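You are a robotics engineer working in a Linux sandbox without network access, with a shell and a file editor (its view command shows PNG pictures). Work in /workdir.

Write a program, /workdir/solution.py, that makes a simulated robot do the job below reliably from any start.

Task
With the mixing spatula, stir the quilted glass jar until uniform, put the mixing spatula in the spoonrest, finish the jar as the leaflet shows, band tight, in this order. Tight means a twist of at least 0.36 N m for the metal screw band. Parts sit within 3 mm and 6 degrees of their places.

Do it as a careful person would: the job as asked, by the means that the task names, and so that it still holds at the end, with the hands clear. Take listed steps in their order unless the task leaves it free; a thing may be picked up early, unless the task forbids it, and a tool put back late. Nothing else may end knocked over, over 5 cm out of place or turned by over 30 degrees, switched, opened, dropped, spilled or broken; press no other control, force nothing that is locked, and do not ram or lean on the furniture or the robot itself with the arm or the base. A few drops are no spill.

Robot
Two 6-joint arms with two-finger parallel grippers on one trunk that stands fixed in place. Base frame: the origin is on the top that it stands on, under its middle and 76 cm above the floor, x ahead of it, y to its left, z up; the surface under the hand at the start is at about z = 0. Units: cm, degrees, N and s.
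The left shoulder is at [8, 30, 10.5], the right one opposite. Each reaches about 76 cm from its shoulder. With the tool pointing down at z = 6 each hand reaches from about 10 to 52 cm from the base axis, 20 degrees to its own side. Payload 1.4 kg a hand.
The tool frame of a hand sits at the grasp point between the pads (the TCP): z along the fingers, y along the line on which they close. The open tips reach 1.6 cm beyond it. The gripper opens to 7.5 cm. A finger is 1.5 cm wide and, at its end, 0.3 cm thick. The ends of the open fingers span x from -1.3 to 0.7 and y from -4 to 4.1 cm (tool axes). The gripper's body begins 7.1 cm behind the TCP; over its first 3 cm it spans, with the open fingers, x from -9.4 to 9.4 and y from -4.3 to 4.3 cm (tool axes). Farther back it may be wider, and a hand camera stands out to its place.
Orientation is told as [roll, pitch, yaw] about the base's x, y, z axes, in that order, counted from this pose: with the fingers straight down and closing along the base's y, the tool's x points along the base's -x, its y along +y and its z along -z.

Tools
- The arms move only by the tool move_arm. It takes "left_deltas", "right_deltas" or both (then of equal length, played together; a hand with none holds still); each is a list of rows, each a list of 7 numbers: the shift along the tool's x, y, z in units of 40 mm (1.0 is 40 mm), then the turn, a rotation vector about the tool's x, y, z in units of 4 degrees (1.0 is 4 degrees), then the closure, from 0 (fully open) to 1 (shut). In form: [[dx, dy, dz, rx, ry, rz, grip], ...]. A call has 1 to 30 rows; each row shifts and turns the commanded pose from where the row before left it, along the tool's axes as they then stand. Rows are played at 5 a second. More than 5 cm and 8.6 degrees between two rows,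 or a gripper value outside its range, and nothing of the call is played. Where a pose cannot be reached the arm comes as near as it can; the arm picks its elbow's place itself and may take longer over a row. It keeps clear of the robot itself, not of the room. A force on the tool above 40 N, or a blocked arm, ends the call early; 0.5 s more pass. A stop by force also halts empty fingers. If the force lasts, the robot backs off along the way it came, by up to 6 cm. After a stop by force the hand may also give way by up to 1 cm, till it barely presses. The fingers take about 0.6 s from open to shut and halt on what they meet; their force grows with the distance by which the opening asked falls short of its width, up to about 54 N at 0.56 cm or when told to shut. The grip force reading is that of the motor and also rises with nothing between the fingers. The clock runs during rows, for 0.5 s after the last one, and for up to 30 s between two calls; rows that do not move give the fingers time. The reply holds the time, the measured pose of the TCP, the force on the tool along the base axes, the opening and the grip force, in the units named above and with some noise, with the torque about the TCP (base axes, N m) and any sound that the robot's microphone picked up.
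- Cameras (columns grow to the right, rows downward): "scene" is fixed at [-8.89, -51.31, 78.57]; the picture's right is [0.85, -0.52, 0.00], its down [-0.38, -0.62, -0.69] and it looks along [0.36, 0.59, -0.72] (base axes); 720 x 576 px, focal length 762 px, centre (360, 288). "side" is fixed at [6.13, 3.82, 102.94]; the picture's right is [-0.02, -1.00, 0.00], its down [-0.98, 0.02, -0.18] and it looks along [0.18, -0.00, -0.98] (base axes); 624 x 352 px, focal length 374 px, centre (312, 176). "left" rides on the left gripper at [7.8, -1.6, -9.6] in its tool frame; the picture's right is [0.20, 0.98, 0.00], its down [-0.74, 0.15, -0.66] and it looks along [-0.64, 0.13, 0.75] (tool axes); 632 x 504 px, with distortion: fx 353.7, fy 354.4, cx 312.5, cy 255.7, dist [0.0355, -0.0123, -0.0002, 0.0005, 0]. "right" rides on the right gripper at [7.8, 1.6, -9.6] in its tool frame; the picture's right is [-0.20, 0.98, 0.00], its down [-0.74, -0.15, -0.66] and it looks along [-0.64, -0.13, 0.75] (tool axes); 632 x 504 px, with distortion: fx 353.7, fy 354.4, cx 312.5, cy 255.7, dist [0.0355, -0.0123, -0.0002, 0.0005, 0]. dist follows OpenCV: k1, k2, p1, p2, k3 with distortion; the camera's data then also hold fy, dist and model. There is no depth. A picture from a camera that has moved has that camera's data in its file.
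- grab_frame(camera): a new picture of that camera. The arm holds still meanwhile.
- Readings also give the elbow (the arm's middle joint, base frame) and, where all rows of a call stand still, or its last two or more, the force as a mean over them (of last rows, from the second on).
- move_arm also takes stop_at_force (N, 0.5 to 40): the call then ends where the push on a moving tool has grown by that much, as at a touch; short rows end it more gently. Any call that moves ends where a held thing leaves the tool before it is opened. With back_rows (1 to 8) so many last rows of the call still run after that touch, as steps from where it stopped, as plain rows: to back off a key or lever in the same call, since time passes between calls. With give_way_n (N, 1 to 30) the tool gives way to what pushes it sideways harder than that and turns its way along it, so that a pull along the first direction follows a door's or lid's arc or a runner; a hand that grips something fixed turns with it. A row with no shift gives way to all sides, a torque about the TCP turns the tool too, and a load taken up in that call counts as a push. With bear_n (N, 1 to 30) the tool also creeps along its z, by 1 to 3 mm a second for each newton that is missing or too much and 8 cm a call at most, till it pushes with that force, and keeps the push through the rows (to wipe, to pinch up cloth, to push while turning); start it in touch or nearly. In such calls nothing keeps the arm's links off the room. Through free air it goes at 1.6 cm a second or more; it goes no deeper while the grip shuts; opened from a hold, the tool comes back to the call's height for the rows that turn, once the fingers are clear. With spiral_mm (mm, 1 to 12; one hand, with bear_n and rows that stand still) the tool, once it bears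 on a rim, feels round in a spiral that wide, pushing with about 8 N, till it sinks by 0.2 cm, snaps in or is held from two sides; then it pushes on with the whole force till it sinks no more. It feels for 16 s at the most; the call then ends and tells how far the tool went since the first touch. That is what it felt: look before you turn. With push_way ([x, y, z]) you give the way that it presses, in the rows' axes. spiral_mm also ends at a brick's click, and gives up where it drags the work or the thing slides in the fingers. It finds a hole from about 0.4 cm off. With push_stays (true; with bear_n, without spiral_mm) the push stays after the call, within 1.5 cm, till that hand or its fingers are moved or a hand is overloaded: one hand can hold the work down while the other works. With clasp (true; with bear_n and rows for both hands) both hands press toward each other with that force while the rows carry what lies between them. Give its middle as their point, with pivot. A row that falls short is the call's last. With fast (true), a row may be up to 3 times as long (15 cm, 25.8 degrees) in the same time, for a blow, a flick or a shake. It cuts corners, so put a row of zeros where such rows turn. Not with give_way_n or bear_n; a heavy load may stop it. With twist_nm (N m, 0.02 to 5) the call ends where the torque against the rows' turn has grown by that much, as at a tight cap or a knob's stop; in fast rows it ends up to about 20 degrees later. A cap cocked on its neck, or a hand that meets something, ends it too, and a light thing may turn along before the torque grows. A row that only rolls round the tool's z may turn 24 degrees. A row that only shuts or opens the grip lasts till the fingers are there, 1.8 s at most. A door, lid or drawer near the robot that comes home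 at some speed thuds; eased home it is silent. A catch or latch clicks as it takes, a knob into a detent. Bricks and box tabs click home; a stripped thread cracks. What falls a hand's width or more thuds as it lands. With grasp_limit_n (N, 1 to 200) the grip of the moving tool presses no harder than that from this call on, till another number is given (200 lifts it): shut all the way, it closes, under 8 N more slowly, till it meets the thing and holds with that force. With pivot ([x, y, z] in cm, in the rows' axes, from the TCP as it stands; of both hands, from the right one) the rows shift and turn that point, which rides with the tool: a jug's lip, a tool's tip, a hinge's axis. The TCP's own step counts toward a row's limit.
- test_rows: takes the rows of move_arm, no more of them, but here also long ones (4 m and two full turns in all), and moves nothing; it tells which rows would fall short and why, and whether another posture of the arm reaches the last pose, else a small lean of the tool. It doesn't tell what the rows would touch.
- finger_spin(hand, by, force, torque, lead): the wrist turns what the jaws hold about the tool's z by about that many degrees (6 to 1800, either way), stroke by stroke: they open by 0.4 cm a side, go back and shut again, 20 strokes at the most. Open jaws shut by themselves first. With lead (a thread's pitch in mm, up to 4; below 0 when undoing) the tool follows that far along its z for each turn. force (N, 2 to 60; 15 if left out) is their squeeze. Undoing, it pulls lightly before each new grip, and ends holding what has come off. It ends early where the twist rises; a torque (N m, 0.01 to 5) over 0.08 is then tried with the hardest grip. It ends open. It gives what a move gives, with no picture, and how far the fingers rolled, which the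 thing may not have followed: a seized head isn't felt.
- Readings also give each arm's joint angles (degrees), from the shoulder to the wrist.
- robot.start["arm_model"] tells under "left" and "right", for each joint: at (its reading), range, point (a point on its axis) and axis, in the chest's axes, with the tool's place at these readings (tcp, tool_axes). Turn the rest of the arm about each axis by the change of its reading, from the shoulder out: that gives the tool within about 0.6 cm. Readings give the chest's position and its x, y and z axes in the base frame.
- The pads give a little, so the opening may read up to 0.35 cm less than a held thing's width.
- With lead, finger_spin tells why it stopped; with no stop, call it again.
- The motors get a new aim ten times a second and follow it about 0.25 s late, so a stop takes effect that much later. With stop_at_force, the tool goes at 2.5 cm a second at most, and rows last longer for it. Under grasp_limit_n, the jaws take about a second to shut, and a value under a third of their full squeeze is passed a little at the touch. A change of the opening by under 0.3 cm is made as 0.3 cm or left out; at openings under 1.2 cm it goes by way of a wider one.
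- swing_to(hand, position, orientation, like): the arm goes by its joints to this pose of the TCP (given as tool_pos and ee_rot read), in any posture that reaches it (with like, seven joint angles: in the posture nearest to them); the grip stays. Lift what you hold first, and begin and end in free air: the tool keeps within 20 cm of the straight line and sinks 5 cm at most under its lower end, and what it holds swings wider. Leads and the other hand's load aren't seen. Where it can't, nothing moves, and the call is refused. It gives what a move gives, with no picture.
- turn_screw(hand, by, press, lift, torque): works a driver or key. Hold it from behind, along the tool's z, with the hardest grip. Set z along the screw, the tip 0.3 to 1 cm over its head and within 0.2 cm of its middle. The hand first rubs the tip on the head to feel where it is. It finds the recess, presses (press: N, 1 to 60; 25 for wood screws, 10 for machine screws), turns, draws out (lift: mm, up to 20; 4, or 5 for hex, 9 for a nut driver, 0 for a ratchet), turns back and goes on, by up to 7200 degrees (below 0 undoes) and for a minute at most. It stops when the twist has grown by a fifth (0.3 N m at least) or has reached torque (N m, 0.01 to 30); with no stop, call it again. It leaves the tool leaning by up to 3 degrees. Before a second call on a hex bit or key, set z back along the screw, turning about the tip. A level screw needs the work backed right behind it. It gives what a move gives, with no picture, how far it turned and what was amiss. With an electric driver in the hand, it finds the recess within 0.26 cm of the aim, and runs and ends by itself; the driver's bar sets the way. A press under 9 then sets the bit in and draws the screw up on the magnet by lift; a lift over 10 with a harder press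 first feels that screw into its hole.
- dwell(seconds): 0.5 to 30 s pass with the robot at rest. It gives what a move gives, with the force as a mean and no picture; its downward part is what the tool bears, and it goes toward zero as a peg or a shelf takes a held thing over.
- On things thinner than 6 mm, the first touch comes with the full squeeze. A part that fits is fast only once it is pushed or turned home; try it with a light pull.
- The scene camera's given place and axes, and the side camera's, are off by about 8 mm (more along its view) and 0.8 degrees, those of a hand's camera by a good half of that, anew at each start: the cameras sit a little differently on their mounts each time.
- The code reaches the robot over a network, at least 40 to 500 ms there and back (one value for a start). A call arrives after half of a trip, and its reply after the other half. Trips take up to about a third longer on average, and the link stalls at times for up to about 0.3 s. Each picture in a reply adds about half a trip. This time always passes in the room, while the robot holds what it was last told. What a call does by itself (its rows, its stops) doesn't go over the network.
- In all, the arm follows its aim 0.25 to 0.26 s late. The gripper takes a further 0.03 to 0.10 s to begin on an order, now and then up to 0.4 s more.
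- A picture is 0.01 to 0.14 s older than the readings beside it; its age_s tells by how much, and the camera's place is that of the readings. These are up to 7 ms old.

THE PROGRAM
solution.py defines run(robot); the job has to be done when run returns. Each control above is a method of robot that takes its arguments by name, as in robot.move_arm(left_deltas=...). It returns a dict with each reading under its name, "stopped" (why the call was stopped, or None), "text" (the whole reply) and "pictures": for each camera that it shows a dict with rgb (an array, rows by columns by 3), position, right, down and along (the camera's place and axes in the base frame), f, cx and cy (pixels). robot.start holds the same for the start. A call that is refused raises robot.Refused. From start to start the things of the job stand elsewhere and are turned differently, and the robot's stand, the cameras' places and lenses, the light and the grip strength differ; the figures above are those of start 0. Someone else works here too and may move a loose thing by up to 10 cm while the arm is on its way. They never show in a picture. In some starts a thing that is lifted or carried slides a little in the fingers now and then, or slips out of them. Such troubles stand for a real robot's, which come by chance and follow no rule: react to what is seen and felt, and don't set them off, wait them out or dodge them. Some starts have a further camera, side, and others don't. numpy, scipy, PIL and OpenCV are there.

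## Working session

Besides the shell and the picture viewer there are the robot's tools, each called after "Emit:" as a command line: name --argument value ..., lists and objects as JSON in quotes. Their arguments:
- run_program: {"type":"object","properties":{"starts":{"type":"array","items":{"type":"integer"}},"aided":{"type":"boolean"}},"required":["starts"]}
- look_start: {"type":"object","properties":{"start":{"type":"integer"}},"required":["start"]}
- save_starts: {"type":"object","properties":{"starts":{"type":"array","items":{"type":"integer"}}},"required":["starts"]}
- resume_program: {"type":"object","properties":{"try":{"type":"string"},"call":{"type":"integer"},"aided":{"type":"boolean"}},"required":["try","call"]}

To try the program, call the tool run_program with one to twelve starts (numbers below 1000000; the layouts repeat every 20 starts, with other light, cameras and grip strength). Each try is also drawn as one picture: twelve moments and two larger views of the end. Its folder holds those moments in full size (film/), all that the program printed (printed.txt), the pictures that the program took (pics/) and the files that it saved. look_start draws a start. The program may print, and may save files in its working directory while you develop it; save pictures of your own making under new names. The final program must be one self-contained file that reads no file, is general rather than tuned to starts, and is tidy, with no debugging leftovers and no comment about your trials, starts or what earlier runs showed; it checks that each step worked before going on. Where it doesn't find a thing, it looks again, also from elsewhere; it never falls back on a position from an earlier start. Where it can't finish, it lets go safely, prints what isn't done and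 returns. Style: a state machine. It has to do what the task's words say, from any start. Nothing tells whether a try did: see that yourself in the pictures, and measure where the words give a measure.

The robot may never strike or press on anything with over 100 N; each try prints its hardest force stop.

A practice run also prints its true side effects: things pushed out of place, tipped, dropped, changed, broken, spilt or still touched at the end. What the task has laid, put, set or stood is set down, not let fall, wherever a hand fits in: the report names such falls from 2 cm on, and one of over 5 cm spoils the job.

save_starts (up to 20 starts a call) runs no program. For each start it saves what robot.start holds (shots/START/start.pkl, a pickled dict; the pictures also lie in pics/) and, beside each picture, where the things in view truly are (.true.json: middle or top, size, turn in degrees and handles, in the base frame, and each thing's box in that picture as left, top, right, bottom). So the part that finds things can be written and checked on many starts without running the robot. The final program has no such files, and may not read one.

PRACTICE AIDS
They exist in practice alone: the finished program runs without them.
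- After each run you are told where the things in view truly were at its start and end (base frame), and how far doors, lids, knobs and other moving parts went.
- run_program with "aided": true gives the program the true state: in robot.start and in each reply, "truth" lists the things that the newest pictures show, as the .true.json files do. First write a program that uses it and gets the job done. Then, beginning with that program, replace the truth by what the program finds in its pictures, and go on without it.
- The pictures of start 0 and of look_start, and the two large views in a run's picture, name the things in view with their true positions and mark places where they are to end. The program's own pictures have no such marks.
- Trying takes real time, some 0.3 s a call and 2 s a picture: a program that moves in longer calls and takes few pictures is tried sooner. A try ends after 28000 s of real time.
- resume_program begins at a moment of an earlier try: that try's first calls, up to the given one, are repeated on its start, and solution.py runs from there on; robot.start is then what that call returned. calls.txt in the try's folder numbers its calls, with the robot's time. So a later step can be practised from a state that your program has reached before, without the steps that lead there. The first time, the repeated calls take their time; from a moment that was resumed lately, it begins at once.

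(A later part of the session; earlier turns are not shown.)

```bash
cd /workdir && ls && cat build.sh && wc -l src/*
```

```text
__pycache__
build.sh
design.py
dev.py
dry.py
dry2.py
ed.py
fit2.py
fitkin.py
hands.py
kin.py
lab.py
lab2.py
lablab.py
last.sh
lg.sh
meas.py
mix2.py
mixlab.py
mont.py
peel.py
pics
pl.sh
pour.py
pour2.py
pour3.py
runs
sfm.py
shots
solution.py
src
start0
stirlab.py
t.py
t_calib.py
tfind.py
tips.py
tmp
truth.py
wrap.py
#!/bin/bash
python - <<'P'
import glob
s='\n\n\n'.join(open(f).read().strip('\n') for f in sorted(glob.glob('/workdir/src/*.py')))+'\n'
compile(s,'s','exec');open('/workdir/solution.py','w').write(s);print(s.count('\n'),'lines')
P
  105 src/a_geom.py
  421 src/b_arm.py
  107 src/c_calib.py
  275 src/d_vision.py
  177 src/e_things.py
  166 src/f_bench.py
  103 src/g_take.py
  223 src/h_stir.py
  149 src/i_close.py
  204 src/j_dress.py
   70 src/k_machine.py
 2000 total
```

```bash
cd /workdir && ./build.sh && cat src/d_vision.py | sed -n 120,275p
```

```text
2000 lines
    return frame, share


def locate(edges, guess, views, spread):
    """The best of some fits, each with a wider search than the one before."""
    frame, share = fit_edges(edges, guess, views, spread)
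    for seed, wider in enumerate((1.5, 2.2), 1):
        if share < 0.7:
            other = fit_edges(edges, guess, views, np.multiply(spread, (wider, wider, 1, 1, 1, 1)), seed)
            if other[1] > share + 0.04:
                frame, share = other
    return frame, share


def best_alignment(peaks, slopes, moved, width, random):
    """Random search, from coarse to fine, for the step that puts most points on edges."""
    rows = np.unique(np.linspace(0, len(slopes) - 1, 260).astype(int))
    steps = width * random.normal(size=(4000, 6))
    scale = 1 / np.maximum(np.sqrt((slopes ** 2).mean(0)), 1e-6)
    for blur in (2.5, 1.8, 1.3, 1.0, 0.8):
        kernel = -0.5 * (np.arange(-12, 13) / 2 / blur) ** 2
        field = np.exp(ndimage.grey_dilation(np.log(peaks[rows] + 1e-6), structure=kernel[None]))
        columns = (2 * steps @ slopes[rows].T + field.shape[1] / 2).astype(int)
        scores = field[np.arange(len(rows)), columns.clip(0, field.shape[1] - 1)].mean(1)
        scores -= 0.003 * ((steps + moved) ** 2).sum(1)
        best = steps[np.argsort(-scores)[:60]]
        noise = random.normal(size=(1500, 6)) * np.minimum(0.7 * blur * scale, 0.4)
        steps = np.vstack([best, np.repeat(best, 25, 0) + noise])
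    return best[0]


# ---------------------------------------------------------------- finding things

PLAN_SCALE = 5                                       # pixels to the cm
PLAN = np.stack(np.meshgrid(np.arange(-4, 58, 1 / PLAN_SCALE), np.arange(-38, 46, 1 / PLAN_SCALE),
                            [0.0], indexing="ij"), -1)[:, :, 0]


class Plan:
    """All views laid onto one level plane, where only what lies at that height is sharp."""

    def __init__(self, views, z):
        points = PLAN + z * Z
        total = np.zeros(PLAN.shape[:2] + (6,), np.float32)
        for view in views:
            pixels = view.project(points)
            image = cv2.GaussianBlur(np.log(view.rgb + np.float32(25)), (0, 0), 1)
            mask = clear_mask(view)
            colour = sample(image - np.median(image[::4, ::4][mask[::4, ::4] > 0], 0), pixels)
            way = view.camera[:3, 3] - points
            weight = cv2.erode(sample(mask, pixels, cv2.INTER_NEAREST), np.ones((3, 3), np.uint8))
            weight = weight * np.clip(30 * way[..., 2] / (way ** 2).sum(2) - 0.15, 0, 1)
            gx, gy = (cv2.Sobel(colour, cv2.CV_32F, *order) / 8 for order in ((0, 1), (1, 0)))
            power = (gx * gx + gy * gy).mean(2) + 0.05 ** 2
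            layers = np.dstack([colour, (gx * gx - gy * gy).mean(2) / power,
                                (2 * gx * gy).mean(2) / power, np.ones_like(power)])
            total += weight[..., None] * layers
        layers = total / (total[..., 5:] + 0.3)
        red, green, blue, self.straight, self.slanted, _ = layers.transpose(2, 0, 1)
        self.light, self.warm = (red + green + blue) / 3, red - blue
        self.green = green - np.maximum(red, blue)
        self.yellow = np.minimum(red, green) - blue
        self.purple = np.minimum(red, blue) - green + (blue - red) / 4

    def ring(self, radius):
        """How well each point is the centre of a circular edge."""
        x, y = stamp_axes(radius + 1)
        weight = np.exp(-0.5 * ((np.hypot(x, y) - radius) / 0.12) ** 2)
        weight /= weight.sum() * (x * x + y * y + 1e-9)
        return np.maximum(0, stamped(self.straight, weight * (x * x - y * y))
                          + stamped(self.slanted, weight * 2 * x * y))


def stamp_axes(reach, yaw=0.0):
    steps = np.arange(-int(reach * PLAN_SCALE), int(reach * PLAN_SCALE) + 1) / PLAN_SCALE
    x, y = np.meshgrid(steps, steps, indexing="ij")
    c, s, _ = direction(yaw)
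    return c * x + s * y, c * y - s * x


def stamped(layer, stamp):
    return cv2.filter2D(np.float32(layer), -1, np.float32(stamp), borderType=cv2.BORDER_CONSTANT)


def around(layer, inner, outer):
    """Mean of a layer between two distances from each point."""
    distance = np.hypot(*stamp_axes(outer))
    inside = (distance >= inner) & (distance <= outer)
    return stamped(layer, inside / inside.sum())


def patch(layer, yaw, xs, ys):
    """Mean of a layer over a turned rectangle that goes with each point."""
    x, y = stamp_axes(np.hypot(np.abs(xs).max(), np.abs(ys).max()), yaw)
    inside = (x >= xs[0]) & (x <= xs[1]) & (y >= ys[0]) & (y <= ys[1])
    return stamped(layer, inside / inside.sum())


def degree(layer, full):
    return np.clip(layer / full, 0, 1)


class Survey:
    """Views of the table from many sides, in which things can be found."""

    def __init__(self, views):
        self.views, self.plans = views, {}

    def plan(self, z):
        z = round(2 * z) / 2
        if z not in self.plans:
            self.plans[z] = Plan(self.views, z)
        return self.plans[z]

    def views_of(self, point, count=8):
        """The nearest views that show a point."""
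        def distance(view):
            clear = sample(clear_mask(view), view.project([[point]]), cv2.INTER_NEAREST).item()
            return np.linalg.norm(view.camera[:3, 3] - point) + 100 * (1 - clear)

        return sorted(self.views, key=distance)[:count]

    def find(self, thing, seated=False):
        """The likeliest pose of a thing, loose or seated on the jar, or None."""
        guesses = []
        for z, yaw in [(thing.seat, 0)] if seated else itertools.product(thing.heights, thing.yaws):
            plan = self.plan(z + thing.top)
            likeness = plan.ring(thing.rim) / 0.35 if seated else thing.looks(plan, yaw)
            likeness = likeness * (PLAN[..., 0] < 51)
            place = PLAN.reshape(-1, 3)[likeness.argmax()] + z * Z
            guesses.append((likeness.max(), level(place, yaw)))
        found, best = None, 0.12
        for likeness, guess in sorted(guesses, key=lambda guess: -guess[0])[:3]:
            views = self.views_of(guess[:3, 3] + thing.top * Z)
            spread = (0.35, 0.35, 0.25, 0, 0, 4 * (len(thing.yaws) > 1))
            frame, share = fit_edges(thing.edges, guess, views, spread)
            if likeness * share > best:
                found, best = frame, likeness * share
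        return found

    def covered(self):
        """Points of the table that no view shows bare."""
        seen, bare = np.zeros((2,) + PLAN.shape[:2], int)
        for view in self.views:
            pixels = view.project(PLAN)
            clear = sample(clear_mask(view), pixels, cv2.INTER_NEAREST) > 0
            colour = sample(cv2.GaussianBlur(np.log(view.rgb + np.float32(25)), (0, 0), 1), pixels)
            colour -= np.median(colour[clear & (PLAN[..., 0] < 40)], 0)
            light = colour.mean(2)
            even = ndimage.morphological_gradient(light, 5) < 0.1
            seen += clear
            bare += clear & even & (np.abs(light) < 0.35) & (colour.std(2) < 0.03)
        cover = ndimage.binary_opening((seen > 0) & (bare == 0), np.ones((7, 7)))
        return PLAN[::PLAN_SCALE, ::PLAN_SCALE][cover[::PLAN_SCALE, ::PLAN_SCALE]]
```

```bash
cd /workdir && cat src/e_things.py src/f_bench.py
```

```text
# ---------------------------------------------------------------- the things

def mirrored(corners, z):
    """Outline of a flat shape that is alike on both sides of its x axis."""
    half = [(x, y, z) for x, y in corners]
    return Outline(half + [(x, -y, z) for x, y, _ in half[::-1]] + half[:1])


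class Thing:
    """A thing's shape, in its own frame, how it shows on a plan and how it is held."""

    size = (0, 0, 0)
    heights = (0.0,)     # what it may be found standing on
    yaws = (0,)          # the turns to look for it in
    top = 0.0            # the height at which it shows best
    least = 0.5          # the least share of its edges that a picture of it shows
    seat = 0.0           # the height of its place on the jar
    rim = 0.0            # the radius of the ring that it shows there
    grasp = np.eye(4)    # the pose of the hand that holds it
    entry = 0.0          # how far ahead of that the hand comes down
    gate = 0.0           # how high over that the fingers have least room
    shortfall = 0.4      # and how much too high they may end
    turns = (0,)         # the turns that leave it as it is
    room = FULL_OPENING  # the opening that the hand comes with
    width = 0.0          # the opening that it is held with
    squeeze = FULL_SQUEEZE

    @classmethod
    def corners(cls):
        return np.array(list(itertools.product((-0.5, 0.5), (-0.5, 0.5), (0, 1)))) * cls.size

    @classmethod
    def distance(cls, frame, points):
        """About how far points are from the thing when it stands at frame."""
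        local, half = apply(inverse(frame), points), np.array(cls.size[:2]) / 2
        beside = np.maximum(np.abs(local[:, :2]) - half + half.min(), 0)
        beside = np.maximum(np.linalg.norm(beside, axis=1) - half.min(), 0)
        return np.hypot(beside, np.maximum(local[:, 2] - cls.size[2], 0))


class Jar(Thing):
    name, size, top, least, rim = "jar", (6.6, 6.6, 10.1), 10.1, 0.45, 3.15
    width, neck = 6.12, 6.53
    edges = [Circle(3.13, 10.05, arc=(80, 180), tube=0.13), Circle(3.0, 10.12, arc=(100, 180)),
             Circle(3.13, 10.05, arc=(0, 70), tube=-0.13),
             Circle(3.0, 0.4, arc=(0, 60)), Flanks((3.0, 0.6), (3.2, 7))]

    @staticmethod
    def looks(plan, yaw):
        return plan.ring(3.15) / 0.35


class Lid(Thing):
    name, size, heights, seat = "lid", (6.7, 6.7, 0), (2.2, 0.3, 1.2), 10.3
    grasp, turns = tips_at((0, 0, -0.5), hand_turn(0)), range(-180, 180, 10)
    width, squeeze, rim, gate = 6.62, 20, 3.3, 0.45
    edges = [Circle(3.35, -0.05, arc=(60, 180)), Circle(2.64, -0.05)]

    @staticmethod
    def looks(plan, yaw):
        dark = around(plan.light, 4.5, 5.5) - around(plan.light, 0, 2)
        return plan.ring(3.3) / 0.5 * degree(dark, 0.5) * degree(around(plan.warm, 0, 3) + 0.3, 0.2)


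class Band(Thing):
    name, size, heights, top, seat = "band", (7.3, 7.3, 1.6), (0.0, 0.9), 1.2, 8.9
    grasp, turns = tips_at((0, 0, 0.5), hand_turn(0)), range(-180, 180, 10)
    entry, width, pitch, rim, least = 3.0, 7.2, 0.635, 3.3, 0.45
    edges = [Circle(2.83, 1.6, arc=(0, 120)), Circle(3.37, 1.44, arc=(80, 180), tube=0.14),
             Circle(3.56, 0.19, arc=(0, 85), tube=0.12), Flanks((3.52, 0.5), (3.52, 1.3))]

    @staticmethod
    def looks(plan, yaw):
        hollow = around(plan.light, 0, 1.8) - around(plan.light, 2.4, 3.6)
        return (plan.ring(3.3) / 0.5 * degree(hollow, 0.15)
                * degree(0.08 - around(plan.green, 3, 4), 0.05))


class Label(Thing):
    name, size, heights, seat = "label", (4.8, 4.8, 0), (3.9,), 10.3
    edges = [Circle(radius, 0) for radius in (2.4, 2.15, 2.05)]
    front = [Outline([radius * direction(angle) for angle in range(-100, 101, 10)])
             for radius in (2.4, 2.15, 2.05)]

    @staticmethod
    def looks(plan, yaw):
        pale = around(plan.light, 0, 2) - around(plan.light, 2.7, 3.3)
        return plan.ring(2.4) / 0.5 * degree(pale, 0.5)


class Collar(Thing):
    name, size, heights, top, seat = "collar", (8.1, 11.6, 1.5), (0.9, 0.0), 1.5, 9.3
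    grasp, turns = tips_at((0, 4.95, 0.65), hand_turn(-90, 22)), (0, 180)
    room, width, squeeze = 2.9, 1.82, 40
    yaws, ear, least, rim = range(-90, 90, 10), 4.8, 0.42, 3.9
    edges = [Circle(3.0, 1.5), Circle(3.9, 1.5, arc=(100, 180)), Circle(4.03, 0.05, arc=(0, 70)),
             Circle(0.57, 1.5, -ear), Circle(0.97, 1.5, -ear),
             Circle(0.57, 1.5, ear), Circle(0.97, 1.5, ear)]

    @staticmethod
    def looks(plan, yaw):
        green = degree(plan.green, 0.15)
        ears = patch(green, yaw, (-1, 1), (4.2, 5.7)) + patch(green, yaw, (-1, 1), (-5.7, -4.2))
        return around(green, 3, 4) * degree(plan.ring(3.9), 0.4) * (0.5 + ears / 2)


class Scoop(Thing):
    name, size, heights, top = "scoop", (1.8, 1.8, 7.2), (0.9,), 6.0
    grasp, room, width, squeeze = tips_at((0, 0, 4.8), hand_turn(0, 28)), 3.4, 1.69, 25
    ear, stem = -Collar.ear, 4.15
    edges = [Flanks((0.39, 2.6), (0.39, 3.8)), Flanks((0.88, 4.6), (0.88, 6.9)),
             Circle(0.88, 4.5, arc=(0, 80)), Circle(0.88, 7.2, arc=(100, 180))]

    @staticmethod
    def looks(plan, yaw):
        return (around(plan.warm, 0, 0.9) - around(plan.warm, 1.6, 2.6)) / 0.3


class Vial(Thing):
    name, size, heights, top = "vial", (1.4, 1.4, 5.4), (0.9,), 4.5
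    grasp, room, width, squeeze = tips_at((0, 0, 4.2), hand_turn(0, 28)), 3.2, 1.31, 25
    ear, stem, least = Collar.ear, 3.6, 0.48
    edges = [Flanks((0.37, 2.6), (0.37, 3.2)), Flanks((0.68, 3.7), (0.68, 5.3)),
             Circle(0.68, 3.6, arc=(0, 80)), Circle(0.64, 5.4, arc=(100, 180))]

    @staticmethod
    def looks(plan, yaw):
        return (around(plan.purple, 0, 0.7) - around(plan.purple, 1.6, 2.6)) / 0.2


class Spatula(Thing):
    name, size, heights, yaws = "spatula", (17.5, 2.1, 0.3), (0.3,), range(-180, 180, 5)
    grasp, room, width = tips_at((-3, 0, -0.1), hand_turn(0, 27)), 3.2, 1.05
    middle_grasps = [tips_at((0, 0, -0.3), hand_turn(yaw)) for yaw in (0, 180)]
    edges = [mirrored([(-8.75, 0.68), (3, 0.45), (4.5, 1.03), (8.3, 1.03), (8.75, 0.6)], 0)]
    tip, least, shortfall = 8.75 * X, 0.38, 0.9

    @staticmethod
    def looks(plan, yaw):
        def contrast(xs, half):
            beside = [patch(plan.yellow, yaw, xs, (y - 0.4, y + 0.4)) for y in (-1 - half, 1 + half)]
            return degree(patch(plan.yellow, yaw, xs, (-half, half)) - np.maximum(*beside), 0.25)

        parts = [contrast((-8.5, -3), 0.5), contrast((-3, 3), 0.4), contrast((4.5, 8.5), 1.0)]
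        return np.min(parts, 0) + np.mean(parts, 0)


class Spoonrest(Thing):
    name, size, top, yaws, turns = "spoonrest", (21, 7, 1), 1.0, range(0, 180, 6), (0, 180)
    edges = [mirrored([(-10.5, 1.5), (-9.9, 2.9), (-8.5, 3.5), (8.5, 3.5), (9.9, 2.9), (10.5, 1.5)], 1)]

    @staticmethod
    def looks(plan, yaw):
        return patch(degree(-plan.warm, 0.45), yaw, (-10.5, 10.5), (-3.5, 3.5))


class Board(Thing):
    name, size, top, yaws = "board", (11, 28, 0.9), 0.9, range(-48, 49, 4)
    edges = [mirrored([(-5.5, 14), (5.5, 14)], 0.9)]

    @staticmethod
    def looks(plan, yaw):
        wood = degree(plan.yellow, 0.15) + degree(-plan.light - 0.5, 0.3)
        return patch(np.minimum(wood, 1), yaw, (-5.5, 5.5), (-14, 14))


class Mast(Thing):
    """The foot of the robot's own mast, at the origin."""

    name, size = "mast", (10, 10, 7)


THINGS = (Jar, Lid, Band, Label, Collar, Scoop, Vial, Spatula, Spoonrest, Board)
SLEEVE = [Flanks((1.1, 0.2), (1.1, 2.4)), Circle(1.1, 2.5), Circle(0.53, 2.5, arc=(0, 110))]
STEM = [Flanks((0.38, 0.15), (0.38, 3.2)), Circle(0.36, 0.03, arc=(0, 80))]


# ---------------------------------------------------------------- the bench

# Postures in which a hand's camera sees the table from many sides.
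LOOKOUTS = {
    "left": [(0, -10, 95, 75, 90, -30), (-5, -30, 110, 75, 90, -90), (25, -25, 110, 80, 115, -95),
             (40, 0, 110, 80, 135, -80), (40, -5, 95, 80, 115, -100), (80, -25, 125, 75, 140, -95),
             (35, -20, 105, 82, 90, 0), (-5, -10, 115, 75, 45, 50), (0, -25, 120, 80, 45, 80),
             (5, -20, 100, 75, 65, 60), (10, 10, 85, 80, 65, 90), (25, -15, 120, 30, 70, 100),
             (45, -5, 90, 80, 75, 85), (40, -15, 95, 75, 95, 95)],
    "right": [(0, -10, 95, 75, 90, -30), (-5, -30, 110, 75, 90, -90), (50, -10, 115, 55, 125, -100),
              (55, 10, 75, 80, 105, -100), (75, -5, 105, 75, 135, -95), (60, -15, 105, 80, 120, -75),
              (35, -20, 105, 82, 90, 0), (40, 0, 90, 80, 65, 80), (15, 15, 90, 80, 40, 65),
              (20, 0, 110, 70, 45, 90), (-5, -15, 115, 70, 40, 85), (10, -20, 125, 35, 40, 75),
              (25, -25, 120, 65, 50, 85), (5, -30, 110, 80, 60, 70)]}


class Bench:
    """The robot and what it knows of the things before it."""

    def __init__(self, robot):
        self.rig = Rig(robot)
        self.left, self.right = self.arms = self.rig.left, self.rig.right
        self.places = {Mast: pose()}         # where each thing was last seen
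        self.origins = {}                    # where each thing was picked up
        self.clutter = np.zeros((0, 3))      # where other things stand
        self.table = 0.0                     # the table's height under the jar
        self.crown = Jar                     # the part by which the jar is best measured
        self.stirring = False                # whether the spatula is in or over the jar
        self.browns = []                     # the share of brown on top after each round
        self.axis = None                     # where the jar stood before the lid hid its rim
        self.proud, self.twist = 0.0, 0.0    # how high the band stands over its seat, and how tight
        self.crease = None                   # the pose of the label's crease in the hand
        self.tries = 0                       # how often the present step has failed
        self.flaws = []                      # what went wrong and cannot be mended

    def arm_for(self, thing):
        return self.right if thing in (Spatula, Spoonrest) else self.left

    def park(self, *arms):
        for arm in arms:
            if np.abs(arm.goal - PARKED).max() > 3:
                arm.travel(PARKED, still=0)

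    def look_round(self, arm, postures):
        views = []
        arm.preset()
        for posture in postures:
            arm.swing(posture, still=2)
            views.append(arm.look())
        arm.swing(PARKED)
        return views

    def survey(self):
        """Calibrate both arms on the scene and find what stands in it."""
        self.park(*self.arms)
        views_of = {arm: self.look_round(arm, LOOKOUTS[arm.side]) for arm in self.arms}
        calibrate(self.arms, views_of)
        require(min(arm.support for arm in self.arms) > 150, "the pictures do not fit together")
        survey = Survey(views_of[self.left] + views_of[self.right])
        self.clutter = survey.covered()
        for thing in THINGS:
            frame = survey.find(thing)
            if frame is not None:
                self.places[thing] = frame
        for thing, frame in self.places.items():
            self.clutter = self.clutter[thing.distance(frame, self.clutter) > 2.5]
        self.table = self.place(Jar)[2, 3]

    def place(self, thing):
        """Where a thing is; if that is not known, the free hands look for it from all sides."""
        arms = sorted(self.arms, key=lambda arm: arm is not self.arm_for(thing))
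        views = []
        for arm, first in itertools.product(arms, (0, 1)):
            if thing not in self.places and not arm.held:
                self.park(*self.arms)
                views += self.look_round(arm, LOOKOUTS[arm.side][first::2])
                frame = Survey(views).find(self.crown if thing is Jar else thing, thing is Jar)
                if frame is not None:
                    self.places[thing] = self.foot(frame) if thing is Jar else frame
        require(thing in self.places, f"the {thing.name} is nowhere to be seen")
        return self.places[thing]

    def foot(self, crown):
        """The pose of the jar under its crown."""
        return shifted(crown, (self.table - crown[2, 3]) * Z)

    def measure(self, thing, views, doubt=0.35, beside=(), height_doubt=0.25):
        """Find a thing anew near where it was; if it is not there, it counts as lost."""
        spread = (doubt, doubt, height_doubt, 0, 0, 4 * (len(thing.yaws) > 1))
        frame, share = locate([*thing.edges, *beside], self.places.pop(thing), views, spread)
        require(share > thing.least, f"the {thing.name} is no longer where it was")
        self.places[thing] = frame
        return frame

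    def measure_jar(self, views):
        """Measure the jar by its crown, and give the crown's pose."""
        self.places[self.crown] = shifted(self.places.pop(Jar), (self.crown.seat + self.proud) * Z)
        frame = self.measure(self.crown, views, height_doubt=0.15 + 0.1 * (self.crown is Jar))
        self.places[Jar] = self.foot(frame)
        return frame

    def measure_held(self, arm, views, spread, leeway=1.0):
        """See how a thing lies in the hand."""
        self.note_hold(arm, *fit_edges(arm.held.edges, arm.pose @ arm.hold, views, spread), leeway)

    @staticmethod
    def note_hold(arm, frame, share, leeway=1.0):
        if share > arm.held.least:
            arm.hold = inverse(arm.pose) @ frame
        shift, angle = gap(arm.hold @ arm.held.grasp, pose())
        arm.askew = share <= arm.held.least or max(shift / 1.2, angle / 9) > leeway
        require(not arm.askew, f"the {arm.held.name} does not lie in the hand as it should")

    def room_for(self, arm, thing, tool):
        """How near a hand that takes a thing comes to the known things, and to the others."""
        hand = apply(tool, arm.outline(thing.room))
        known = min(other.distance(place, hand).min()
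                    for other, place in self.places.items() if other not in (thing, Board, Spoonrest))
        low = hand[hand[:, 2] < HEADROOM, None, :2]
        return known, np.linalg.norm(low - self.clutter[:, :2], axis=2).min(initial=np.inf)

    def best_grasp(self, arm, thing, grasps):
        """Of some grasps and a thing's equal turns, choose those that leave the hand most room."""
        def merit(choice):
            tool = choice[0] @ choice[1]
            known, unknown = self.room_for(arm, thing, tool)
            joints = arm.margin(tool, shifted(tool, 3 * Z))
            if joints < 1:
                return -np.inf
            camera = apart(tool @ arm.mount, pose(arm.base))
            askew = abs(wrap(heading(-tool[:3, 0]) - arm.bearing_of(tool)))
            return (2 * min(known, 2) + min(unknown, 3) + min(joints, 10) / 5
                    + min(camera, 15) / 2 - askew / 150)

        frames = [self.places[thing] @ level(0, angle) for angle in thing.turns]
        for frame, grasp in sorted(itertools.product(frames, grasps), key=merit, reverse=True):
            if merit((frame, grasp)) > -np.inf and arm.may_go(shifted(frame @ grasp, 3 * Z), frame @ grasp):
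                self.places[thing] = frame
                return grasp
        raise StepFailed(f"the {arm.side} hand cannot get at the {thing.name}")

    def overhand(self, tool):
        """The right arm's posture for a pose with its camera on top."""
        seed = np.array([self.right.bearing_of(self.places[Jar]) - 26, 26, 72, 79, 25, 93])
        return self.right.posture(tool, seed)

    def watch(self):
        """Bring the right hand's camera to where it overlooks the top of the jar."""
        arm, jar = self.right, self.place(Jar)
        rotation = hand_turn(arm.bearing_of(jar) - 137, -70)
        sight = arm.mount[:3, 3] + 28.5 * arm.mount[:3, :3] @ unit((0, -0.38, 1))
        tool = pose(jar[:3, 3] + 11.5 * Z - rotation @ sight, rotation)
        if gap(arm.target, tool)[0] > 2:
            arm.travel(self.overhand(tool))
            arm.open()

    def both_views(self):
        """The crown's pose for the left hand, and both hands' pictures, made to agree on it."""
        own, other = self.left.look(), self.right.look()
        seen = self.measure_jar([other])
        crown = self.measure_jar([own])
        error = crown[:3, 3] - seen[:3, 3]
        other.camera, other.tool = shifted(other.camera, error), shifted(other.tool, error)
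        return shifted(seen, error), [own, other]
```

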